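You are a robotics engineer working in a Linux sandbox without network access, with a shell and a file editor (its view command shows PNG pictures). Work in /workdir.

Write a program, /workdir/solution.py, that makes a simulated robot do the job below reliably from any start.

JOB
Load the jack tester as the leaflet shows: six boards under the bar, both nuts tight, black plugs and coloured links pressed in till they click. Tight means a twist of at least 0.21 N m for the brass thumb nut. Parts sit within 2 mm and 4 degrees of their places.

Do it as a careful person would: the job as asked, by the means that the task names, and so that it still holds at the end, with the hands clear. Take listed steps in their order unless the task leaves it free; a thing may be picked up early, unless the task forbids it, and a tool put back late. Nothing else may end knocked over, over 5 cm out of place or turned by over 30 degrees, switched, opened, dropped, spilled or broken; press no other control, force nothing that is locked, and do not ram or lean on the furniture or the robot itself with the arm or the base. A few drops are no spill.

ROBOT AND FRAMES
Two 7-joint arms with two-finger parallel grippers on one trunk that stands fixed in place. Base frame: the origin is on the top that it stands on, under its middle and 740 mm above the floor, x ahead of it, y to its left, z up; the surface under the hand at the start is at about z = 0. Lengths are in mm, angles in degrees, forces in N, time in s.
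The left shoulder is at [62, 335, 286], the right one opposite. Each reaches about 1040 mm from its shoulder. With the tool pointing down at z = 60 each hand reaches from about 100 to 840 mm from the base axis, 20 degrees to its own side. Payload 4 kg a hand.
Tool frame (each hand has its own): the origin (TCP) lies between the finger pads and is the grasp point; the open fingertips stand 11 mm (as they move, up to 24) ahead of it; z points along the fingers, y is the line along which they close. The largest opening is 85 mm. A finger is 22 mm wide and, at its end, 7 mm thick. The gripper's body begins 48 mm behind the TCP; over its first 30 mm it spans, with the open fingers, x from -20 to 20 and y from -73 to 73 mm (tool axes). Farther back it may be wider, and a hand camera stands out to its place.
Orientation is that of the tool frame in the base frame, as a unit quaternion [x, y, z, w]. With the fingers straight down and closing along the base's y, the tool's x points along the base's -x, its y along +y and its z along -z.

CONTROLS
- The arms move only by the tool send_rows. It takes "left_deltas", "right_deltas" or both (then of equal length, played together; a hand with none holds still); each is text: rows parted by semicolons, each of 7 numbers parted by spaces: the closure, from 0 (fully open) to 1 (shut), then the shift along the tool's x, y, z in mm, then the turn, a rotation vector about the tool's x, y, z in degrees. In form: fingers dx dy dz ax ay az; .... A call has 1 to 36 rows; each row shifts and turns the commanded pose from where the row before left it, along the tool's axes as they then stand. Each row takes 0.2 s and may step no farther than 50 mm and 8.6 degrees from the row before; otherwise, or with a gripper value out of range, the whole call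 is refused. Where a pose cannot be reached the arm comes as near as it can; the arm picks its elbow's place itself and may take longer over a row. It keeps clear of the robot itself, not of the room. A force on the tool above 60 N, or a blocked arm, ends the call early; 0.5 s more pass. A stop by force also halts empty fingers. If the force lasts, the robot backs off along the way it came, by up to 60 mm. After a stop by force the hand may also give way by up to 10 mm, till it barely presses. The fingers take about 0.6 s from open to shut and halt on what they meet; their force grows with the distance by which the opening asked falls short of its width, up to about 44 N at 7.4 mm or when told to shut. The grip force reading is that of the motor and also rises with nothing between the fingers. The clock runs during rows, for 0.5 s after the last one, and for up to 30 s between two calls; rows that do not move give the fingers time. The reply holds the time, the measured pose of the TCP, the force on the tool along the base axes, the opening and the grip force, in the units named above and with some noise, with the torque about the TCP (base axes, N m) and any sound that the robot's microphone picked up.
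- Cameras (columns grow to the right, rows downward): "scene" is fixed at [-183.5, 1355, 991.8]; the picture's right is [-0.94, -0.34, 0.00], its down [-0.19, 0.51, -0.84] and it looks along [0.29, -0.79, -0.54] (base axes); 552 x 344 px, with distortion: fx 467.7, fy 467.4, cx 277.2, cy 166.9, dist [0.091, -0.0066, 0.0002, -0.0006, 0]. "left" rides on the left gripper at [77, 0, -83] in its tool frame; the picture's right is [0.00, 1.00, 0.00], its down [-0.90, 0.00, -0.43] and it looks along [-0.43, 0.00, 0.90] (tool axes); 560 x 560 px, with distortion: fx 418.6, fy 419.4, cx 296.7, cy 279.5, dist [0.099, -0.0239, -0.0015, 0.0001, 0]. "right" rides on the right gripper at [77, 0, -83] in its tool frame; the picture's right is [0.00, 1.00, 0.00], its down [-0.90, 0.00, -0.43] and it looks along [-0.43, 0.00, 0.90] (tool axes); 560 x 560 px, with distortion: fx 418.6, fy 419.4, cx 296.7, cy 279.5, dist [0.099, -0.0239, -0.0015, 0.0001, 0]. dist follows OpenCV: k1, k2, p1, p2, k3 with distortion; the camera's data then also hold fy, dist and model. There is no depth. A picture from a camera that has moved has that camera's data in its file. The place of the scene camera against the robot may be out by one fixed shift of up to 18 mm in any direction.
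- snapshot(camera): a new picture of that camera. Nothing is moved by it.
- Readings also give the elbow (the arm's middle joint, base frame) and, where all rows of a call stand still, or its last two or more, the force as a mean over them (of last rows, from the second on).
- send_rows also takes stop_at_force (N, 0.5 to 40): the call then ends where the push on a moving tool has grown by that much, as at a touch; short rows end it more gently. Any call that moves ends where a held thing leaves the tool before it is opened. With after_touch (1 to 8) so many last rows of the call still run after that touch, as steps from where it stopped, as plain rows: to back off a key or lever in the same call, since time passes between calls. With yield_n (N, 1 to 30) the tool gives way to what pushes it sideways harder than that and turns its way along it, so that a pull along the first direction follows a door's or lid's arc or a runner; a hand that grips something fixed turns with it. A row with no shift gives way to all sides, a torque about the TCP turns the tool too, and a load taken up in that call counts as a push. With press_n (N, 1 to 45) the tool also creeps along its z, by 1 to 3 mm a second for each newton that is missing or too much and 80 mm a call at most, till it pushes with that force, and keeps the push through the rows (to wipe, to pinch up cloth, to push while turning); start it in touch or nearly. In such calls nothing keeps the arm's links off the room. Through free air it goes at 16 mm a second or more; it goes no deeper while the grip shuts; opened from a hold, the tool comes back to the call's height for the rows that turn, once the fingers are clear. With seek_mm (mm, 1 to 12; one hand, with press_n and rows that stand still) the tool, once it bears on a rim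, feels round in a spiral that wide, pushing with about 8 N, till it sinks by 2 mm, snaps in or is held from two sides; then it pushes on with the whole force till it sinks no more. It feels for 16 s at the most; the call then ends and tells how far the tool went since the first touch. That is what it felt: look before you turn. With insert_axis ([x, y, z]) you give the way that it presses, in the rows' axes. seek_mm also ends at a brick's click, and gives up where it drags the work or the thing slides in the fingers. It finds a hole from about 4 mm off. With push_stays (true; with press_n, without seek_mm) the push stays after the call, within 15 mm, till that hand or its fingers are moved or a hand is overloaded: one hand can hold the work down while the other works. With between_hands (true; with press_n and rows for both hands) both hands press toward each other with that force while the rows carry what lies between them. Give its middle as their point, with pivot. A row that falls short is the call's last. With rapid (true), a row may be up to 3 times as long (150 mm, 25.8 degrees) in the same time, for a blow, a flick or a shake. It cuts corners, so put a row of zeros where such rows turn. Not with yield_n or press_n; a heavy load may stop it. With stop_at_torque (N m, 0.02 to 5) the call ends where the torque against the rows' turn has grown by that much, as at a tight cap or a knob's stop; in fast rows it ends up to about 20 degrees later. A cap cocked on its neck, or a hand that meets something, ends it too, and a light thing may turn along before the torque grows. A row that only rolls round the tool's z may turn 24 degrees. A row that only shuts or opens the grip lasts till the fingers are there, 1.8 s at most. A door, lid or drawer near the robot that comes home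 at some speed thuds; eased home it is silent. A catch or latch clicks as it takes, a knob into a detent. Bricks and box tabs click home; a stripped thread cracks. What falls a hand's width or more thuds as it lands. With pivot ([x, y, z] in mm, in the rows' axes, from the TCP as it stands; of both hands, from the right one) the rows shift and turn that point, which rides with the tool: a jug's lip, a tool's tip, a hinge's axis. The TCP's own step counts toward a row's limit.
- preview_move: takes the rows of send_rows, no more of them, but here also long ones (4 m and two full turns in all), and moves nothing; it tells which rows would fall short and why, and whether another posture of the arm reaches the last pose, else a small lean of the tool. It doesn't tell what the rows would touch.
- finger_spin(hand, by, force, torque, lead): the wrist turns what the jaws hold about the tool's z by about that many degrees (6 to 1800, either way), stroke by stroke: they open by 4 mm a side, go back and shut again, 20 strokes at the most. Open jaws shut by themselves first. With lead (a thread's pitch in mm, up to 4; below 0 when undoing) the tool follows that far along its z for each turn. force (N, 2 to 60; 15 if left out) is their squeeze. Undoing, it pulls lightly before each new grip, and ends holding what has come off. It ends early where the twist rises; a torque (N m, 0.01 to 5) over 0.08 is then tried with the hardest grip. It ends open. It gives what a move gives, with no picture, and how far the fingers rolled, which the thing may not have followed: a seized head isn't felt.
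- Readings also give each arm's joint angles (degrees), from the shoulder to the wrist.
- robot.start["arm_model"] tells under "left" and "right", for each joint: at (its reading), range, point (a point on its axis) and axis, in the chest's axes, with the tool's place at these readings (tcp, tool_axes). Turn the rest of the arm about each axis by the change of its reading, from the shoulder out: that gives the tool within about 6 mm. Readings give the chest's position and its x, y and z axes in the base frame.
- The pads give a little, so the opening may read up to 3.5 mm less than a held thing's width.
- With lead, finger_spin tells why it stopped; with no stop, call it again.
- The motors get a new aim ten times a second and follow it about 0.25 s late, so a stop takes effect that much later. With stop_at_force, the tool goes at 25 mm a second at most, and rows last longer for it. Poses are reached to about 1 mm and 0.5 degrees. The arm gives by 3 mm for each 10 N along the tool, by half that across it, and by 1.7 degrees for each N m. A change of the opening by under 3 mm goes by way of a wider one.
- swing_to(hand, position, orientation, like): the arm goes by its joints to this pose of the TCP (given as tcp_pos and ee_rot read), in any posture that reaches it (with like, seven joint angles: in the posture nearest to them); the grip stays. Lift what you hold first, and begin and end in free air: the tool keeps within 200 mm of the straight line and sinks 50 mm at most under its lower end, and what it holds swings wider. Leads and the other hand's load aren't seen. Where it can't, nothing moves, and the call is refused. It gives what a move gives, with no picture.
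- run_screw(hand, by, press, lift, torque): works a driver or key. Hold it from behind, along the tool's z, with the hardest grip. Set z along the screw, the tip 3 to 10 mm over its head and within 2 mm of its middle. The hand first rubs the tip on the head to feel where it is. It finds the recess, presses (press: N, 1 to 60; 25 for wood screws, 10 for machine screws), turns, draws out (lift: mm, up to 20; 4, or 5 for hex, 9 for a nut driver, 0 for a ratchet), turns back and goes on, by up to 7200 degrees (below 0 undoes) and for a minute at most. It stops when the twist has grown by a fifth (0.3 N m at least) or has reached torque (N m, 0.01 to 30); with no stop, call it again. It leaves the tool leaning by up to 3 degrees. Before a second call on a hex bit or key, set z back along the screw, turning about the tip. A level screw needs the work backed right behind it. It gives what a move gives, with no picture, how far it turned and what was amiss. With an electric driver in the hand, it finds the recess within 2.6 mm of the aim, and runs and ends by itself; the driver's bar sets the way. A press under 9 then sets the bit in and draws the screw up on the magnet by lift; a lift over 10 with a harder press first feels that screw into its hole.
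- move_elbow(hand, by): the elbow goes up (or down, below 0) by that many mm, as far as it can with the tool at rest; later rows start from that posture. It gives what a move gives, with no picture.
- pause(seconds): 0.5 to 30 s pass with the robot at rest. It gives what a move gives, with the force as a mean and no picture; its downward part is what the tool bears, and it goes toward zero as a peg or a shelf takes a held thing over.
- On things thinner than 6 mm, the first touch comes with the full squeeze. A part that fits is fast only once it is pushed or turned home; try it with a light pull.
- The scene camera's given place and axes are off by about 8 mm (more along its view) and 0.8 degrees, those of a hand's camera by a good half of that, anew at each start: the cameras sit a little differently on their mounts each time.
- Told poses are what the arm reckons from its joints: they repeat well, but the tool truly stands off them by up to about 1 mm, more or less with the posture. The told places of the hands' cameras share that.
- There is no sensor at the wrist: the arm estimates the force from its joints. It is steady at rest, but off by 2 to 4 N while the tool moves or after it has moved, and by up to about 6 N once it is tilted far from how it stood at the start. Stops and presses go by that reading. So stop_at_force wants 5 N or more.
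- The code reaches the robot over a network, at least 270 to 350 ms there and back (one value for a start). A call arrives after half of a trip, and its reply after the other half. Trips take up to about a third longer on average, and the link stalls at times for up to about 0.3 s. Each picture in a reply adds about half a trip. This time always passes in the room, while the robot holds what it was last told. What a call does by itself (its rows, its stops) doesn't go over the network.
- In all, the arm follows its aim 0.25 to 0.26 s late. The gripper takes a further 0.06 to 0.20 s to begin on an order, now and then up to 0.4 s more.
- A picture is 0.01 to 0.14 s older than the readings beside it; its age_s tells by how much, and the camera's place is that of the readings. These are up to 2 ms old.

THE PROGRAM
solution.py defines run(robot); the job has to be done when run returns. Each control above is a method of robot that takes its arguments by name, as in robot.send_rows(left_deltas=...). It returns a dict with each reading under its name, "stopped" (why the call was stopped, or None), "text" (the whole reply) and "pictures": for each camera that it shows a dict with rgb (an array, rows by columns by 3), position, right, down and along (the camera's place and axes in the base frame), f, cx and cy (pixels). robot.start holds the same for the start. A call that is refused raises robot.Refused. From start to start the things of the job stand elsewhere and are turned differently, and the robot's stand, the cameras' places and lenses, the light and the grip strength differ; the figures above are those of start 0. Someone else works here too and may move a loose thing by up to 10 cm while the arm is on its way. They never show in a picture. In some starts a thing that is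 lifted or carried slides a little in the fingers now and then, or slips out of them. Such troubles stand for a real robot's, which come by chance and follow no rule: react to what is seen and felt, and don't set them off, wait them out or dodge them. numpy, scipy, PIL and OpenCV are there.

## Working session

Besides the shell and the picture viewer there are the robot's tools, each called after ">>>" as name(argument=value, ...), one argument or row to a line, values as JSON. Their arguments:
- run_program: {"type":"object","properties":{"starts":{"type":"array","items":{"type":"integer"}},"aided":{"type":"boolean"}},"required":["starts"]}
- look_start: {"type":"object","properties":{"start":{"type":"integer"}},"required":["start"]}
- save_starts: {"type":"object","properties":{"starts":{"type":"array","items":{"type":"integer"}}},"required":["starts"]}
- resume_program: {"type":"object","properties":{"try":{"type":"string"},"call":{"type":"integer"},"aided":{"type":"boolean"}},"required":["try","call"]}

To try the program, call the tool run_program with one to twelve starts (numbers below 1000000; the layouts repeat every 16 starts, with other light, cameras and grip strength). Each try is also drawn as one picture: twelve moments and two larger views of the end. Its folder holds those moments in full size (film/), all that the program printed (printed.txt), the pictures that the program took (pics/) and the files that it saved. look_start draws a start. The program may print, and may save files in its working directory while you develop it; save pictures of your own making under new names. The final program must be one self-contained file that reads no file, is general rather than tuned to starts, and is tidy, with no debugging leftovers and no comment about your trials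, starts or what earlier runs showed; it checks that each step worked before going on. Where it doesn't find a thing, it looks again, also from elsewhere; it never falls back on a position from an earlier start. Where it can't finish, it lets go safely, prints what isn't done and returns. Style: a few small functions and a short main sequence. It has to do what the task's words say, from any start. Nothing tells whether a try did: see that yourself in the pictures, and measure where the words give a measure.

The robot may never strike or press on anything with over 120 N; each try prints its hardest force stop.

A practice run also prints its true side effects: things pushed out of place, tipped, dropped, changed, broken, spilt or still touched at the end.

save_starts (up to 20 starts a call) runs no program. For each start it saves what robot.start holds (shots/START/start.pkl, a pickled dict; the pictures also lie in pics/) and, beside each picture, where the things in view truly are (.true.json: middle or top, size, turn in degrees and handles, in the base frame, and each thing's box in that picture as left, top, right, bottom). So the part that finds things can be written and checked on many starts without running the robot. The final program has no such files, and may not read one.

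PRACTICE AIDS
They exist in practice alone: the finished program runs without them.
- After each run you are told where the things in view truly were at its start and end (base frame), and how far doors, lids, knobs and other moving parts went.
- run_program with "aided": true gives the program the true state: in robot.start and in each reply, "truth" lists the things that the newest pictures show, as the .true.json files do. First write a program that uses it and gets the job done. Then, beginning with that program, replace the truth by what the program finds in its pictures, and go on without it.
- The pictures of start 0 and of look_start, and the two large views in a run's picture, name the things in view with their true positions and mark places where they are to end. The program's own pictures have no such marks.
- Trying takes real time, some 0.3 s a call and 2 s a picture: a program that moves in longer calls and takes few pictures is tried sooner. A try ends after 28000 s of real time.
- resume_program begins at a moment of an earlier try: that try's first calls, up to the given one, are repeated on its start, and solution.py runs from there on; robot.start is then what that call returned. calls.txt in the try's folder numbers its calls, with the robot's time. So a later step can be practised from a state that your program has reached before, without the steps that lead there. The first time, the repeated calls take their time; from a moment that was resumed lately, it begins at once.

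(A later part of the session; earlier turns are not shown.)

>>> run_program(
  starts=[259,260,261,262,264,265,266,267,268,269,270,271],
)

```text
start 259: the program ran to its end; ended at 2148 s after 773 calls; force stops 0; side effects: none; picture: runs/043_start259/film.png
truly, at the start (base frame, mm): jack board middle [367.0, 367.0, 9.0], turned 149.0 degrees; jack board middle [442.0, 347.0, 9.0], turned -3.0 degrees; jack board middle [282.0, 254.0, 15.0], turned 23.0 degrees; jack board middle [174.0, 150.0, 9.0], turned 161.0 degrees; jack board middle [358.0, 237.0, 15.0], turned 136.0 degrees; jack board middle [444.0, 197.0, 9.0], turned -53.0 degrees; clamp bar middle [455.0, -5.0, 21.0], turned -90.0 degrees; brass thumb nut middle [427.0, -336.0, 8.0], turned -110.0 degrees; brass thumb nut middle [459.0, -260.0, 8.0], turned 142.0 degrees; black test plug middle [511.0, -201.0, 7.0], turned -138.0 degrees; black test plug middle [127.0, -52.0, 7.0], turned 147.0 degrees; black test plug middle [263.0, -187.0, 18.0], turned 89.0 degrees; black test plug middle [368.0, -187.0, 14.0], turned -65.0 degrees; red link plug middle [75.0, -109.0, 20.0], turned -22.0 degrees; yellow link plug middle [201.0, 69.0, 20.0], turned 156.0 degrees; blue link plug middle [408.0, -65.0, 20.0], turned 7.0 degrees
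truly, at the end (base frame, mm): jack board middle [289.0, -105.0, 45.0], turned -89.0 degrees; jack board middle [289.0, -25.0, 45.0], turned -90.0 degrees; jack board middle [289.0, 95.0, 45.0], turned -90.0 degrees; jack board middle [289.0, 55.0, 45.0], turned -90.0 degrees; jack board middle [289.0, 15.0, 45.0], turned -90.0 degrees; jack board middle [289.0, -65.0, 45.0], turned -90.0 degrees; clamp bar middle [297.0, -5.0, 50.0], turned -90.0 degrees; brass thumb nut middle [297.0, 137.0, 62.0], turned -56.0 degrees; brass thumb nut middle [297.0, -147.0, 62.0], turned 160.0 degrees; black test plug middle [297.0, -25.0, 62.0], turned -152.0 degrees; black test plug middle [297.0, 55.0, 62.0], turned -132.0 degrees; black test plug middle [297.0, 15.0, 62.0], turned 63.0 degrees; black test plug middle [297.0, -105.0, 62.0], turned 116.0 degrees; black test plug middle [297.0, 95.0, 62.0], turned 16.0 degrees; black test plug middle [297.0, -65.0, 62.0], turned -47.0 degrees; red link plug middle [360.0, 85.0, 43.0], turned 90.0 degrees
Trying again: the fingers did not get the nut.
The tester is loaded.

start 260: the program ran to its end; ended at 2426 s after 929 calls; force stops 0; side effects: none; picture: runs/043_start260/film.png
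truly, at the start (base frame, mm): jack board middle [126.0, 191.0, 9.0], turned 23.0 degrees; jack board middle [252.0, 307.0, 9.0], turned -180.0 degrees; jack board middle [284.0, 149.0, 15.0], turned 176.0 degrees; jack board middle [192.0, -4.0, 9.0], turned 115.0 degrees; jack board middle [422.0, 46.0, 12.0], turned 159.0 degrees; jack board middle [480.0, 110.0, 9.0], turned 171.0 degrees; clamp bar middle [483.0, -160.0, 12.0], turned 88.0 degrees; brass thumb nut middle [192.0, -359.0, 8.0], turned -131.0 degrees; brass thumb nut middle [443.0, -381.0, 8.0], turned -133.0 degrees; black test plug middle [177.0, -445.0, 7.0], turned 85.0 degrees; black test plug middle [296.0, -286.0, 14.0], turned -31.0 degrees; black test plug middle [442.0, -302.0, 6.0], turned -168.0 degrees; black test plug middle [544.0, -359.0, 7.0], turned -130.0 degrees; red link plug middle [166.0, -302.0, 20.0], turned 122.0 degrees; yellow link plug middle [409.0, -481.0, 15.0], turned 49.0 degrees; blue link plug middle [405.0, -220.0, 20.0], turned -59.0 degrees
truly, at the end (base frame, mm): jack board middle [289.0, -125.0, 45.0], turned -90.0 degrees; jack board middle [289.0, -5.0, 45.0], turned -90.0 degrees; jack board middle [289.0, -45.0, 45.0], turned -90.0 degrees; jack board middle [289.0, -85.0, 45.0], turned -90.0 degrees; jack board middle [289.0, -205.0, 45.0], turned -90.0 degrees; jack board middle [289.0, -165.0, 45.0], turned -90.0 degrees; clamp bar middle [298.0, -105.0, 50.0], turned 90.0 degrees; brass thumb nut middle [297.0, 37.0, 62.0], turned -88.0 degrees; black test plug middle [297.0, -125.0, 62.0], turned -152.0 degrees; black test plug middle [297.0, -5.0, 62.0], turned -150.0 degrees; black test plug middle [297.0, -45.0, 62.0], turned 54.0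 degrees; black test plug middle [297.0, -165.0, 62.0], turned 63.0 degrees; black test plug middle [297.0, -85.0, 62.0], turned -71.0 degrees; red link plug middle [360.0, -15.0, 43.0], turned 90.0 degrees; yellow link plug middle [360.0, -105.0, 43.0], turned -90.0 degrees; blue link plug middle [360.0, -195.0, 44.0], turned -90.0 degrees
Trying again: the plug slipped out of the fingers.
Trying again: no plug is where one was expected.
The tester is loaded.

start 261: the program ran to its end; ended at 2311 s after 864 calls; force stops 0; side effects: none; picture: runs/043_start261/film.png
truly, at the start (base frame, mm): jack board middle [380.0, 382.0, 9.0], turned 58.0 degrees; jack board middle [313.0, 182.0, 14.0], turned 9.0 degrees; jack board middle [364.0, 252.0, 15.0], turned -56.0 degrees; jack board middle [169.0, 397.0, 9.0], turned 2.0 degrees; jack board middle [476.0, 258.0, 9.0], turned 117.0 degrees; jack board middle [61.0, 182.0, 9.0], turned -141.0 degrees; clamp bar middle [455.0, -5.0, 21.0], turned -90.0 degrees; brass thumb nut middle [411.0, 53.0, 8.0], turned 94.0 degrees; brass thumb nut middle [435.0, -299.0, 8.0], turned -115.0 degrees; black test plug middle [160.0, -164.0, 7.0], turned 113.0 degrees; black test plug middle [490.0, -255.0, 7.0], turned 167.0 degrees; black test plug middle [225.0, -156.0, 7.0], turned 178.0 degrees; black test plug middle [72.0, -189.0, 7.0], turned -101.0 degrees; red link plug middle [198.0, -81.0, 20.0], turned 98.0 degrees; yellow link plug middle [325.0, -188.0, 20.0], turned -161.0 degrees; blue link plug middle [443.0, -230.0, 20.0], turned 93.0 degrees
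truly, at the end (base frame, mm): jack board middle [289.0, -65.0, 45.0], turned -90.0 degrees; jack board middle [289.0, 55.0, 45.0], turned -90.0 degrees; jack board middle [289.0, -105.0, 45.0], turned -90.0 degrees; jack board middle [289.0, -25.0, 45.0], turned -90.0 degrees; jack board middle [289.0, 95.0, 45.0], turned -90.0 degrees; clamp bar middle [297.0, -5.0, 50.0], turned -90.0 degrees; brass thumb nut middle [297.0, 137.0, 62.0], turned 95.0 degrees; brass thumb nut middle [297.0, -147.0, 62.0], turned -111.0 degrees; black test plug middle [297.0, 95.0, 62.0], turned 138.0 degrees; black test plug middle [297.0, -25.0, 62.0], turned -151.0 degrees; black test plug middle [297.0, 55.0, 62.0], turned 165.0 degrees; black test plug middle [297.0, -65.0, 62.0], turned -156.0 degrees; black test plug middle [297.0, 15.0, 62.0], turned 61.0 degrees; black test plug middle [297.0, -105.0, 62.0], turned -69.0 degrees; red link plug middle [360.0, 85.0, 43.0], turned 90.0 degrees; yellow link plug middle [360.0, -5.0, 43.0], turned -90.0 degrees
Trying again: the nut slipped out of the fingers.
The tester is loaded.

start 262: the program ran to its end; ended at 3079 s after 1103 calls; force stops 0; side effects: none; picture: runs/043_start262/film.png
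truly, at the start (base frame, mm): jack board middle [386.0, 369.0, 9.0], turned -6.0 degrees; jack board middle [303.0, 253.0, 15.0], turned -47.0 degrees; jack board middle [295.0, 356.0, 9.0], turned 29.0 degrees; jack board middle [86.0, 205.0, 9.0], turned 25.0 degrees; jack board middle [480.0, 223.0, 9.0], turned 153.0 degrees; jack board middle [473.0, 294.0, 9.0], turned 141.0 degrees; clamp bar middle [455.0, -5.0, 21.0], turned -90.0 degrees; brass thumb nut middle [205.0, -119.0, 8.0], turned -37.0 degrees; brass thumb nut middle [175.0, -316.0, 8.0], turned 176.0 degrees; black test plug middle [186.0, -399.0, 7.0], turned 96.0 degrees; black test plug middle [238.0, -190.0, 7.0], turned 91.0 degrees; black test plug middle [160.0, 68.0, 7.0], turned -111.0 degrees; black test plug middle [156.0, -269.0, 7.0], turned -110.0 degrees; black test plug middle [362.0, -336.0, 7.0], turned 96.0 degrees; black test plug middle [399.0, -134.0, 7.0], turned 167.0 degrees; red link plug middle [441.0, -246.0, 7.0], turned -150.0 degrees
truly, at the end (base frame, mm): jack board middle [289.0, 15.0, 45.0], turned -90.0 degrees; jack board middle [289.0, 95.0, 45.0], turned -91.0 degrees; jack board middle [289.0, -65.0, 45.0], turned -90.0 degrees; jack board middle [289.0, -105.0, 45.0], turned -90.0 degrees; jack board middle [289.0, 55.0, 45.0], turned -90.0 degrees; jack board middle [289.0, -25.0, 45.0], turned -90.0 degrees; clamp bar middle [297.0, -6.0, 50.0], turned -90.0 degrees; brass thumb nut middle [297.0, 137.0, 62.0], turned -27.0 degrees; brass thumb nut middle [297.0, -147.0, 62.0], turned 156.0 degrees; black test plug middle [297.0, 95.0, 62.0], turned -138.0 degrees; black test plug middle [297.0, -65.0, 62.0], turned 39.0 degrees; black test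 plug middle [297.0, 55.0, 63.0], turned -52.0 degrees; black test plug middle [297.0, 15.0, 62.0], turned 135.0 degrees; black test plug middle [297.0, -25.0, 62.0], turned 47.0 degrees; black test plug middle [297.0, -105.0, 62.0], turned 145.0 degrees; red link plug middle [360.0, 85.0, 43.0], turned -90.0 degrees
Trying again: the plug did not go in.
Trying again: there is no room to grip the plug.
Trying again: the fingers did not get the red link.
The tester is loaded.

start 264: the program ran to its end; ended at 2363 s after 887 calls; force stops 0; side effects: none; picture: runs/043_start264/film.png
truly, at the start (base frame, mm): jack board middle [211.0, -21.0, 9.0], turned 61.0 degrees; jack board middle [327.0, 144.0, 15.0], turned 179.0 degrees; jack board middle [475.0, 151.0, 9.0], turned 24.0 degrees; clamp bar middle [455.0, -105.0, 21.0], turned -90.0 degrees; brass thumb nut middle [434.0, -411.0, 8.0], turned 61.0 degrees; brass thumb nut middle [202.0, -407.0, 8.0], turned 166.0 degrees; black test plug middle [215.0, -183.0, 7.0], turned -88.0 degrees; black test plug middle [161.0, -356.0, 7.0], turned -117.0 degrees; black test plug middle [517.0, -391.0, 7.0], turned 3.0 degrees; black test plug middle [277.0, -290.0, 6.0], turned 103.0 degrees; black test plug middle [348.0, -440.0, 7.0], turned 69.0 degrees; black test plug middle [279.0, -457.0, 7.0], turned -107.0 degrees; red link plug middle [444.0, -307.0, 7.0], turned -42.0 degrees; yellow link plug middle [210.0, -489.0, 20.0], turned 34.0 degrees; blue link plug middle [499.0, -177.0, 20.0], turned 122.0 degrees; long black pawl middle [319.0, -488.0, 19.0], turned -50.0 degrees
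truly, at the end (base frame, mm): jack board middle [289.0, -45.0, 45.0], turned -90.0 degrees; jack board middle [289.0, -5.0, 45.0], turned -90.0 degrees; jack board middle [289.0, -205.0, 45.0], turned -90.0 degrees; jack board middle [289.0, -165.0, 45.0], turned -89.0 degrees; jack board middle [289.0, -85.0, 45.0], turned -90.0 degrees; jack board middle [289.0, -125.0, 45.0], turned -90.0 degrees; clamp bar middle [297.0, -105.0, 50.0], turned -90.0 degrees; brass thumb nut middle [297.0, 37.0, 62.0], turned 137.0 degrees; black test plug middle [297.0, -45.0, 62.0], turned -77.0 degrees; black test plug middle [297.0, -85.0, 62.0], turned -113.0 degrees; black test plug middle [297.0, -5.0, 62.0], turned -135.0 degrees; black test plug middle [297.0, -125.0, 62.0], turned 156.0 degrees; black test plug middle [297.0, -205.0, 62.0], turned -105.0 degrees; black test plug middle [297.0, -165.0, 62.0], turned -126.0 degrees; red link plug middle [360.0, -15.0, 43.0], turned -90.0 degrees; yellow link plug middle [360.0, -105.0, 43.0], turned 90.0 degrees
Trying again: the fingers did not get the plug.
The tester is loaded.

start 265: the program ran to its end; ended at 2346 s after 803 calls; force stops 0; side effects: none; picture: runs/043_start265/film.png
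truly, at the start (base frame, mm): jack board middle [292.0, 206.0, 15.0], turned 66.0 degrees; jack board middle [190.0, 293.0, 9.0], turned -65.0 degrees; jack board middle [100.0, 37.0, 9.0], turned 57.0 degrees; jack board middle [386.0, 223.0, 14.0], turned -150.0 degrees; clamp bar middle [463.0, 110.0, 15.0], turned 94.0 degrees; brass thumb nut middle [456.0, -195.0, 13.0], turned -107.0 degrees; black test plug middle [376.0, -286.0, 18.0], turned 107.0 degrees; black test plug middle [108.0, -450.0, 7.0], turned -79.0 degrees; black test plug middle [540.0, -366.0, 7.0], turned -11.0 degrees; black test plug middle [584.0, -399.0, 7.0], turned 10.0 degrees; black test plug middle [478.0, -426.0, 7.0], turned 82.0 degrees; yellow link plug middle [198.0, -347.0, 7.0], turned 146.0 degrees; blue link plug middle [451.0, -283.0, 20.0], turned 82.0 degrees; black push rivet middle [370.0, -497.0, 12.0], turned -90.0 degrees; black push rivet middle [370.0, -539.0, 12.0], turned -90.0 degrees; long black pawl middle [319.0, -488.0, 19.0], turned -50.0 degrees
truly, at the end (base frame, mm): jack board middle [289.0, -5.0, 45.0], turned -90.0 degrees; jack board middle [289.0, -205.0, 45.0], turned -90.0 degrees; jack board middle [289.0, -125.0, 45.0], turned -90.0 degrees; jack board middle [289.0, -165.0, 45.0], turned -90.0 degrees; jack board middle [289.0, -45.0, 45.0], turned -90.0 degrees; jack board middle [289.0, -85.0, 45.0], turned -89.0 degrees; clamp bar middle [297.0, -105.0, 50.0], turned 90.0 degrees; brass thumb nut middle [297.0, 37.0, 62.0], turned -77.0 degrees; brass thumb nut middle [297.0, -247.0, 62.0], turned -120.0 degrees; black test plug middle [297.0, -205.0, 62.0], turned 132.0 degrees; black test plug middle [297.0, -85.0, 62.0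], turned -160.0 degrees; black test plug middle [297.0, -5.0, 62.0], turned 14.0 degrees; black test plug middle [297.0, -125.0, 62.0], turned -155.0 degrees; black test plug middle [297.0, -165.0, 62.0], turned -151.0 degrees; black test plug middle [297.0, -45.0, 62.0], turned -140.0 degrees; red link plug middle [360.0, -15.0, 43.0], turned -90.0 degrees
The tester is loaded.

start 266: the program ran to its end; ended at 2139 s after 821 calls; force stops 0; side effects: none; picture: runs/043_start266/film.png
truly, at the start (base frame, mm): jack board middle [412.0, 406.0, 9.0], turned -52.0 degrees; jack board middle [228.0, 347.0, 9.0], turned -102.0 degrees; jack board middle [187.0, 23.0, 9.0], turned 130.0 degrees; jack board middle [511.0, 234.0, 9.0], turned -81.0 degrees; jack board middle [168.0, 108.0, 9.0], turned -19.0 degrees; clamp bar middle [455.0, -5.0, 21.0], turned -90.0 degrees; brass thumb nut middle [434.0, -357.0, 8.0], turned 34.0 degrees; brass thumb nut middle [295.0, -238.0, 25.0], turned -82.0 degrees; black test plug middle [186.0, -79.0, 7.0], turned -75.0 degrees; black test plug middle [354.0, -362.0, 6.0], turned 95.0 degrees; black test plug middle [185.0, -138.0, 7.0], turned 98.0 degrees; black test plug middle [348.0, -186.0, 18.0], turned 137.0 degrees; black test plug middle [217.0, -282.0, 24.0], turned 175.0 degrees; red link plug middle [163.0, -291.0, 20.0], turned -48.0 degrees; yellow link plug middle [437.0, -235.0, 20.0], turned -19.0 degrees; blue link plug middle [124.0, -119.0, 20.0], turned -100.0 degrees
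truly, at the end (base frame, mm): jack board middle [289.0, 95.0, 45.0], turned -90.0 degrees; jack board middle [290.0, -105.0, 45.0], turned -90.0 degrees; jack board middle [289.0, -65.0, 45.0], turned -90.0 degrees; jack board middle [289.0, -25.0, 45.0], turned -90.0 degrees; jack board middle [289.0, 55.0, 45.0], turned -90.0 degrees; jack board middle [289.0, 15.0, 45.0], turned -90.0 degrees; clamp bar middle [297.0, -5.0, 50.0], turned -90.0 degrees; brass thumb nut middle [297.0, -147.0, 62.0], turned 53.0 degrees; brass thumb nut middle [297.0, 137.0, 62.0], turned -63.0 degrees; black test plug middle [297.0, -25.0, 62.0], turned -19.0 degrees; black test plug middle [297.0, 55.0, 62.0], turned 177.0 degrees; black test plug middle [297.0, -65.0, 62.0], turned 161.0 degrees; black test plug middle [297.0, 15.0, 62.0], turned 115.0 degrees; black test plug middle [297.0, -106.0, 62.0], turned 97.0 degrees; black test plug middle [297.0, 95.0, 62.0], turned -174.0 degrees; red link plug middle [360.0, 85.0, 43.0], turned -90.0 degrees
Trying again: the fingers did not get the board.
The tester is loaded.

start 267: the program ran to its end; ended at 2824 s after 1105 calls; force stops 0; side effects: none; picture: runs/043_start267/film.png
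truly, at the start (base frame, mm): jack board middle [401.0, 621.0, 14.0], turned -72.0 degrees; jack board middle [329.0, 486.0, 14.0], turned -92.0 degrees; jack board middle [325.0, 697.0, 9.0], turned 152.0 degrees; jack board middle [182.0, 363.0, 9.0], turned 140.0 degrees; jack board middle [89.0, 646.0, 9.0], turned -130.0 degrees; clamp bar middle [485.0, 133.0, 7.0], turned -89.0 degrees; brass thumb nut middle [442.0, -60.0, 8.0], turned -79.0 degrees; brass thumb nut middle [175.0, -16.0, 8.0], turned -135.0 degrees; black test plug middle [225.0, 189.0, 7.0], turned -159.0 degrees; black test plug middle [260.0, -3.0, 25.0], turned 80.0 degrees; black test plug middle [277.0, 115.0, 7.0], turned 112.0 degrees; black test plug middle [104.0, 13.0, 7.0], turned 15.0 degrees; black test plug middle [442.0, 127.0, 6.0], turned 51.0 degrees; black test plug middle [414.0, 258.0, 8.0], turned 56.0 degrees; red link plug middle [194.0, 61.0, 7.0], turned 108.0 degrees; yellow link plug middle [155.0, 191.0, 20.0], turned -140.0 degrees
truly, at the end (base frame, mm): jack board middle [289.0, 316.0, 45.0], turned -90.0 degrees; jack board middle [289.0, 275.0, 45.0], turned -90.0 degrees; jack board middle [289.0, 395.0, 45.0], turned -90.0 degrees; jack board middle [289.0, 236.0, 45.0], turned -90.0 degrees; jack board middle [289.0, 355.0, 45.0], turned -90.0 degrees; jack board middle [289.0, 196.0, 45.0], turned -90.0 degrees; clamp bar middle [297.0, 296.0, 50.0], turned -90.0 degrees; brass thumb nut middle [297.0, 153.0, 62.0], turned -116.0 degrees; brass thumb nut middle [297.0, 437.0, 62.0], turned -68.0 degrees; black test plug middle [297.0, 235.0, 62.0], turned 132.0 degrees; black test plug middle [297.0, 395.0, 62.0], turned 159.0 degrees; black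 test plug middle [298.0, 196.0, 62.0], turned 107.0 degrees; black test plug middle [297.0, 355.0, 62.0], turned -130.0 degrees; black test plug middle [297.0, 275.0, 62.0], turned 112.0 degrees; black test plug middle [297.0, 316.0, 62.0], turned 149.0 degrees; red link plug middle [360.0, 385.0, 43.0], turned -90.0 degrees
Trying again: the bar slipped out of the fingers.
Trying again: the fingers did not get the nut.
Trying again: no nut is where one was expected.
Trying again: the plug slipped out of the fingers.
Trying again: the red link slipped out of the fingers.
Trying again: no red link is where one was expected.
The tester is loaded.

start 268: the program ran to its end; ended at 2436 s after 929 calls; force stops 0; side effects: none; picture: runs/043_start268/film.png
truly, at the start (base frame, mm): jack board middle [225.0, 93.0, 15.0], turned 105.0 degrees; jack board middle [108.0, 193.0, 9.0], turned -8.0 degrees; jack board middle [122.0, 58.0, 9.0], turned 33.0 degrees; jack board middle [25.0, -142.0, 9.0], turned -145.0 degrees; jack board middle [439.0, 66.0, 9.0], turned -152.0 degrees; clamp bar middle [405.0, -155.0, 21.0], turned -90.0 degrees; brass thumb nut middle [447.0, -114.0, 8.0], turned 13.0 degrees; black test plug middle [402.0, -404.0, 7.0], turned 137.0 degrees; black test plug middle [143.0, -142.0, 7.0], turned 139.0 degrees; black test plug middle [437.0, -474.0, 7.0], turned -6.0 degrees; black test plug middle [443.0, -155.0, 7.0], turned -170.0 degrees; black test plug middle [-21.0, -316.0, 7.0], turned -148.0 degrees; black test plug middle [92.0, -530.0, 7.0], turned -19.0 degrees; red link plug middle [415.0, -351.0, 20.0], turned -53.0 degrees; yellow link plug middle [164.0, -189.0, 20.0], turned -170.0 degrees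; black push rivet middle [320.0, -547.0, 12.0], turned -90.0 degrees
truly, at the end (base frame, mm): jack board middle [239.0, -95.0, 45.0], turned -90.0 degrees; jack board middle [239.0, -255.0, 45.0], turned -89.0 degrees; jack board middle [239.0, -135.0, 45.0], turned -90.0 degrees; jack board middle [239.0, -215.0, 45.0], turned -90.0 degrees; jack board middle [239.0, -175.0, 45.0], turned -90.0 degrees; jack board middle [239.0, -55.0, 45.0], turned -90.0 degrees; clamp bar middle [247.0, -155.0, 50.0], turned -90.0 degrees; brass thumb nut middle [247.0, -297.0, 62.0], turned -161.0 degrees; brass thumb nut middle [247.0, -13.0, 62.0], turned 29.0 degrees; black test plug middle [247.0, -175.0, 62.0], turned -143.0 degrees; black test plug middle [247.0, -215.0, 62.0], turned -144.0 degrees; black test plug middle [247.0, -55.0, 62.0], turned -143.0 degrees; black test plug middle [247.0, -255.0, 62.0], turned -179.0 degrees; black test plug middle [247.0, -135.0, 62.0], turned 89.0 degrees; black test plug middle [247.0, -95.0, 62.0], turned -143.0 degrees; red link plug middle [310.0, -65.0, 43.0], turned -90.0 degrees
Trying again: there is no way to put the plug down.
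The tester is loaded.

start 269: the program ran to its end; ended at 52 s after 20 calls; force stops 0; side effects: none; picture: runs/043_start269/film.png
truly, at the start (base frame, mm): jack board middle [84.0, 667.0, 9.0], turned -149.0 degrees; jack board middle [361.0, 681.0, 15.0], turned -113.0 degrees; jack board middle [222.0, 547.0, 9.0], turned 179.0 degrees; jack board middle [325.0, 815.0, 9.0], turned -117.0 degrees; jack board middle [262.0, 724.0, 14.0], turned 50.0 degrees; jack board middle [416.0, 786.0, 9.0], turned -34.0 degrees; clamp bar middle [455.0, 395.0, 21.0], turned -90.0 degrees; brass thumb nut middle [280.0, 215.0, 14.0], turned -180.0 degrees; brass thumb nut middle [191.0, 120.0, 8.0], turned -56.0 degrees; black test plug middle [509.0, 72.0, 7.0], turned 75.0 degrees; black test plug middle [373.0, 213.0, 14.0], turned 69.0 degrees; black test plug middle [111.0, 166.0, 7.0], turned -44.0 degrees; black test plug middle [616.0, 194.0, 7.0], turned -167.0 degrees; black test plug middle [230.0, 18.0, 18.0], turned 25.0 degrees; black test plug middle [565.0, 128.0, 7.0], turned -18.0 degrees; red link plug middle [362.0, 50.0, 20.0], turned -116.0 degrees
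truly, at the end (base frame, mm): jack board middle [361.0, 681.0, 15.0], turned -113.0 degrees; jack board middle [222.0, 547.0, 9.0], turned 179.0 degrees; jack board middle [325.0, 815.0, 9.0], turned -117.0 degrees; jack board middle [262.0, 724.0, 14.0], turned 50.0 degrees; clamp bar middle [455.0, 395.0, 21.0], turned -90.0 degrees; brass thumb nut middle [280.0, 215.0, 14.0], turned -180.0 degrees; brass thumb nut middle [191.0, 120.0, 8.0], turned -56.0 degrees; black test plug middle [509.0, 72.0, 7.0], turned 75.0 degrees; black test plug middle [373.0, 213.0, 14.0], turned 69.0 degrees; black test plug middle [111.0, 166.0, 7.0], turned -44.0 degrees; black test plug middle [616.0, 194.0, 7.0], turned -167.0 degrees; black test plug middle [230.0, 18.0, 18.0], turned 25.0 degrees; black test plug middle [565.0, 128.0, 7.0], turned -18.0 degrees; red link plug middle [362.0, 50.0, 20.0], turned -116.0 degrees; yellow link plug middle [404.0, 254.0, 20.0], turned -116.0 degrees; blue link plug middle [194.0, 187.0, 20.0], turned -93.0 degrees
Not done, because no place to look from: board, board, board, board, board, board, bar, nut, nut, plug, plug, plug, plug, plug, plug, blue link, yellow link, red link

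start 270: the program ran to its end; ended at 2205 s after 817 calls; force stops 1, the hardest at 60 N; side effects: none; picture: runs/043_start270/film.png
truly, at the start (base frame, mm): jack board middle [172.0, 901.0, 9.0], turned 77.0 degrees; jack board middle [127.0, 660.0, 9.0], turned -70.0 degrees; jack board middle [438.0, 887.0, 9.0], turned -175.0 degrees; jack board middle [141.0, 725.0, 9.0], turned 116.0 degrees; jack board middle [464.0, 734.0, 9.0], turned -1.0 degrees; jack board middle [295.0, 750.0, 15.0], turned -14.0 degrees; clamp bar middle [455.0, 495.0, 21.0], turned -90.0 degrees; brass thumb nut middle [267.0, 159.0, 8.0], turned -113.0 degrees; black test plug middle [165.0, 559.0, 7.0], turned 84.0 degrees; black test plug middle [462.0, 251.0, 7.0], turned -62.0 degrees; black test plug middle [443.0, 122.0, 7.0], turned -63.0 degrees; black test plug middle [320.0, 197.0, 25.0], turned -100.0 degrees; red link plug middle [105.0, 439.0, 20.0], turned -158.0 degrees; yellow link plug middle [128.0, 251.0, 20.0], turned -103.0 degrees; blue link plug middle [404.0, 488.0, 20.0], turned 63.0 degrees; red crank handle middle [315.0, -23.0, 24.0], turned -90.0 degrees
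truly, at the end (base frame, mm): jack board middle [289.0, 435.0, 45.0], turned -90.0 degrees; jack board middle [289.0, 475.0, 45.0], turned -90.0 degrees; jack board middle [289.0, 395.0, 45.0], turned -90.0 degrees; jack board middle [289.0, 515.0, 45.0], turned -90.0 degrees; jack board middle [289.0, 595.0, 45.0], turned -90.0 degrees; jack board middle [289.0, 555.0, 45.0], turned -90.0 degrees; clamp bar middle [297.0, 495.0, 50.0], turned -90.0 degrees; brass thumb nut middle [297.0, 353.0, 62.0], turned 46.0 degrees; brass thumb nut middle [297.0, 637.0, 62.0], turned -45.0 degrees; black test plug middle [297.0, 515.0, 62.0], turned 66.0 degrees; black test plug middle [297.0, 435.0, 62.0], turned 171.0 degrees; black test plug middle [297.0, 475.0, 62.0], turned -170.0 degrees; black test plug middle [297.0, 395.0, 62.0], turned -128.0 degrees; black test plug middle [297.0, 555.0, 62.0], turned -151.0 degrees; black test plug middle [297.0, 595.0, 62.0], turned -55.0 degrees; red link plug middle [360.0, 585.0, 43.0], turned -90.0 degrees
Trying again: the nut slipped out of the fingers.
Trying again: the plug slipped out of the fingers.
The tester is loaded.

start 271: the program ran to its end; ended at 2136 s after 781 calls; force stops 0; side effects: none; picture: runs/043_start271/film.png
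truly, at the start (base frame, mm): jack board middle [164.0, 431.0, 9.0], turned -41.0 degrees; jack board middle [286.0, 291.0, 15.0], turned 17.0 degrees; jack board middle [377.0, 295.0, 15.0], turned 15.0 degrees; jack board middle [284.0, 358.0, 15.0], turned 26.0 degrees; jack board middle [456.0, 319.0, 9.0], turned 30.0 degrees; clamp bar middle [455.0, 95.0, 21.0], turned -90.0 degrees; brass thumb nut middle [431.0, -198.0, 11.0], turned -82.0 degrees; brass thumb nut middle [241.0, -250.0, 8.0], turned -117.0 degrees; black test plug middle [443.0, -100.0, 7.0], turned -109.0 degrees; black test plug middle [122.0, -253.0, 7.0], turned 97.0 degrees; black test plug middle [124.0, 12.0, 7.0], turned -77.0 degrees; black test plug middle [199.0, -171.0, 7.0], turned -16.0 degrees; black test plug middle [190.0, 20.0, 7.0], turned -5.0 degrees; red link plug middle [126.0, -172.0, 20.0], turned 150.0 degrees; yellow link plug middle [384.0, -255.0, 20.0], turned -81.0 degrees; blue link plug middle [147.0, 75.0, 20.0], turned 67.0 degrees
truly, at the end (base frame, mm): jack board middle [289.0, -5.0, 45.0], turned -89.0 degrees; jack board middle [289.0, 115.0, 45.0], turned -90.0 degrees; jack board middle [289.0, 35.0, 45.0], turned -90.0 degrees; jack board middle [289.0, 155.0, 45.0], turned -90.0 degrees; jack board middle [289.0, 75.0, 45.0], turned -90.0 degrees; jack board middle [289.0, 195.0, 45.0], turned -90.0 degrees; clamp bar middle [297.0, 96.0, 50.0], turned -90.0 degrees; brass thumb nut middle [297.0, -47.0, 62.0], turned -70.0 degrees; brass thumb nut middle [297.0, 237.0, 62.0], turned -88.0 degrees; black test plug middle [297.0, -5.0, 62.0], turned 48.0 degrees; black test plug middle [297.0, 195.0, 62.0], turned 176.0 degrees; black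 test plug middle [297.0, 75.0, 62.0], turned 159.0 degrees; black test plug middle [297.0, 115.0, 62.0], turned 145.0 degrees; black test plug middle [297.0, 35.0, 62.0], turned 161.0 degrees; black test plug middle [297.0, 155.0, 62.0], turned 157.0 degrees; red link plug middle [360.0, 185.0, 43.0], turned -90.0 degrees
The tester is loaded.
```

```bash
cd /workdir; cat runs/043_start269/calls.txt | cut -c1-260; cat runs/043_start269/printed.txt; ls runs/043_start269/pics | head -50; cat dev/src/65_look.py
```

```text
1 2.8 s swing_to
2 3.1 s snapshot
3 7.7 s swing_to
4 11.6 s swing_to
5 14.1 s swing_to
6 14.4 s snapshot
7 17.8 s swing_to
8 18.1 s snapshot
9 21.0 s swing_to
10 23.8 s swing_to
11 24.1 s snapshot
12 28.4 s swing_to
13 32.1 s swing_to
14 34.4 s swing_to
15 34.7 s snapshot
16 40.8 s swing_to
17 41.1 s snapshot
18 44.3 s swing_to
19 48.2 s swing_to
20 51.7 s swing_to
Not done, because no place to look from: board, board, board, board, board, board, bar, nut, nut, plug, plug, plug, plug, plug, plug, blue link, yellow link, red link
000_left.json
000_left.png
000_right.json
000_right.png
000_scene.json
000_scene.png
002_right.json
002_right.png
008_left.json
008_left.png
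010_left.json
010_left.png
014_left.json
014_left.png
020_right.json
020_right.png
023_right.json
023_right.png
# ---------------------------------------------------------------- finding things

def tester_in(view):
    """The tester's frame, roughly, if the picture shows its whole nest."""
    nest, (red, _, blue) = nest_shape(), np.moveaxis(np.log(view.rgb + np.float32(6)), -1, 0)
    for level in (0.5, 0.3, 0.15):
        for contour in cv2.findContours(np.uint8(red - blue > level), cv2.RETR_LIST, cv2.CHAIN_APPROX_SIMPLE)[0]:
            if cv2.contourArea(contour) < 2000:
                continue
            middle, size, yaw = cv2.minAreaRect(view.on_level(contour, DECK + 2)[:, :2].astype(np.float32))
            if abs(max(size) - 253) < 20 and abs(min(size) - 62) < 10:
                poses = combined(frame((*middle, 0), (yaw + 90 * (size[0] > size[1])) * Z), HALF_TURN,
                                 frame(lattice((26, 26), (-16, 16), (0, 0), 8)))
                poses = [fit(nest, pose, [view], [], (20, 20, 0.01, 0.01, 0.01, 5), reach=5) for pose in poses]
                best = max(poses, key=lambda pose: agreement(nest, pose, view, [])[0])
                borne, length, _ = agreement(nest[-6:], fit(nest, best, [view], [], (9, 9, 20, 1, 1, 2)), view, [])
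                if borne > 0.25 * length:
                    return best
    return None


def find_tester(cell):
    here = np.mean([arm.tool[1, 3] for arm in cell.arms])
    for slant, y in product((20, 40), (here, 0, 250, 500, -250, -500)):
        with suppress(Setback):
            tester = tester_in(cell.look(np.array([300, y, DECK]), 480, slant))
            if tester is not None:
                return tester
    raise Setback("the tester is not in sight")


def learn_camera(cell, arm, guess):
    """Calibrate one camera. Returns where it finds the tester, and its pictures."""
    target = carry(guess, np.array([(-10, 0, 45)]))[0]
    for slant in (30, 40, 20):
        views = []
        for _ in range(3):
            views.append(cell.look(target, 240, slant, [arm], views))
        for shift in (0 * Y, -9 * Y, 9 * Y, -7 * X, 7 * X):
            arm.mount = CAMERA
            tester = calibrate(arm, views, moved(guess, shift))
            borne, length, _ = np.sum([agreement(nest_shape(), tester, view, []) for view in views], 0)
            if borne > 0.7 * length:
                return tester, views
    raise Setback(f"the {arm.side} camera could not be calibrated")


def learn_station(cell):
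    """Find the tester, calibrate both cameras on it and map what stands round it. Returns the pictures."""
    cell.set_tester(find_tester(cell))
    views, found = [], []
    for arm in cell.arms:
        tester, own = learn_camera(cell, arm, found[0] if found else cell.tester)
        views += own
        found.append(tester)
    shift, turn = offset(np.eye(4), moved(found[0], *np.divide(offset(*found), 2)))
    cell.set_tester(frame(shift * (1, 1, 0), turn * Z))
    for arm, tester in zip(cell.arms, found):
        arm.correction = cell.tester @ inv(tester)
    cell.fit_leaflets(views)
    return views


def survey(cell, views):
    """Picture the whole work area and list the parts on it."""
    for x, y in ((130, -360), (-180, -360), (-180, -120), (110, -120), (110, 130), (-180, 130), (-160, 380), (110, 380)):
        with suppress(Setback):
            views.append(cell.look(carry(cell.tester, np.array([(x, y, 45)]))[0], 380, 20))
    cell.fit_leaflets(views)
    cell.find_parts(views[::-1])


def look_round(cell, place, distance, extent, slant=30, kinds=None, **wishes):
    """Look at a place from two sides and update what is known of the parts round it. Returns the pictures."""
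    views = []
    for _ in range(2):
        views.append(cell.look(place, distance, slant, apart=views, **wishes))
    cell.review(views, place, extent, kinds)
    return views


def hunting_grounds(cell, kind):
    """Places all over the bench, those near a kind's holder first, with a slant for each of three rounds."""
    holder = {BOARD: (0, 260, 0), BAR: (140, 0, 0)}.get(kind, (0, -260, 0))
    places = np.array(list(product((-270, -130, 0, 130, 250), range(-540, 541, 180), [45.0])))
    return product((30, 50, 10), carry(cell.tester, places[np.argsort(norm(places - holder, axis=1))]))


def hunt(cell, kind, grounds):
    """Search on from close by till a loose part of this kind is known, and a little longer if it was often tried in vain."""
    looks = 0
    while not cell.loose(kind) or (looks < 4 and min(map(cell.tries, cell.loose(kind))) >= 3):
        slant, place = next(grounds, (None, None))
        looks += 1
        if slant:
            with suppress(Setback):
                look_round(cell, place, 260, 140, slant, [kind])
        elif not cell.loose(kind):
            raise Setback(f"no loose {kind.name} is in sight")


def inspect(cell, part):
    """The part as a close look finds it now; if it is not where it was, it is sought round there."""
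    place, (distance, extent) = part.middle, (260, 190) if part.kind is BAR else (170, 90)
    place[2] = 10 + 100 * (1 - first_hits(place * (1, 1, 0) + 100 * Z, place[None] * (1, 1, 0), cell.supports(part)).min())
    part.score, part.evidence = 0, -np.inf

    def edge_on(sights):
        return 6 * (part.kind is BOARD) * ramp(np.abs(sights @ part.pose[:3, 2]), 0.6, 0.2)

    try:
        views = look_round(cell, place, distance, extent, kinds=[BOARD] if part.is_toppled_board() else None, drawback=edge_on)
    finally:
        cell.parts = [other for other in cell.parts if other is not part]
    for seat in cell.seats_under(part, (20, 80, 180)):
        cell.admit(cell.refined(part.kind, moved(seat.poses[0], np.outer((0, 5, 10), Z)), views, 3))
    near = [other for other in cell.loose(part.kind) if norm(other.middle - place) < 55 and set(views) & set(other.views)]
    if not near:
        look_round(cell, place, 300, 170, 20, [part.kind])
        raise Setback(f"no {part.kind.name} is where one was expected")
    return min(near, key=lambda other: norm(other.middle - place))


def watch_load(cell, arm):
    """Pictures of a held part: by its own hand's camera and, if there is room, by the other hand's from the side."""
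    part, views = arm.load.part, [cell.snap(arm)]
    points = carry(part.pose, part.kind.points[::1 + len(part.kind.points) // 150])
    distance, hand = 300 if part.kind is BAR else 220, arm.silhouette()

    def drawback(sights):
        unseen = np.array([hidden(part.middle - distance * sight, points, hand).mean() for sight in sights])
        return 8 * unseen + 5 * np.maximum(0, 0.6 - np.abs(sights @ arm.tool[:3, 1]))

    with suppress(NoWay):
        views.append(cell.look(part.middle, distance, 55, [cell.other(arm)], views, drawback))
    return [cell.anchored(view) for view in views]


def measure_load(cell, arm, views):
    """Find how the part now sits between the fingers: it may have slid or swung, or not have squared up."""
    grip, kind, cover = arm.load, arm.load.part.kind, cell.cover()
    play = 0.5 + norm(offset(np.eye(4), grip.askew)[1])
    pinch = frame((tip_reach(grip.hold.width) - 6) * Z)
    slips = list(pinch @ turned(Y, np.array([0, -7, 7, -15, 15, -28, 28])) @ inv(pinch))
    slips += list(frame([4 * X, -4 * X, 8 * X, -8 * X, 4 * Z])) + [inv(grip.askew)] * bool(play > 1)
    poses = combined(arm.tool, slips, grip.in_hand)
    slack = 0.6, 0.3, 0.6, play, 2, play + 4 * (kind is BOARD)
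    found = [judged(kind, fit(kind.shape, pose, views, cover, slack, arm.tool[:3, :3], 2.5), views, cover) for pose in poses]
    best = max(found, key=lambda part: part.score + 0.16 / len(views) * (part is found[0]))
    if best.score > 0.3:
        grip.in_hand = inv(arm.tool) @ best.pose
    return best
```

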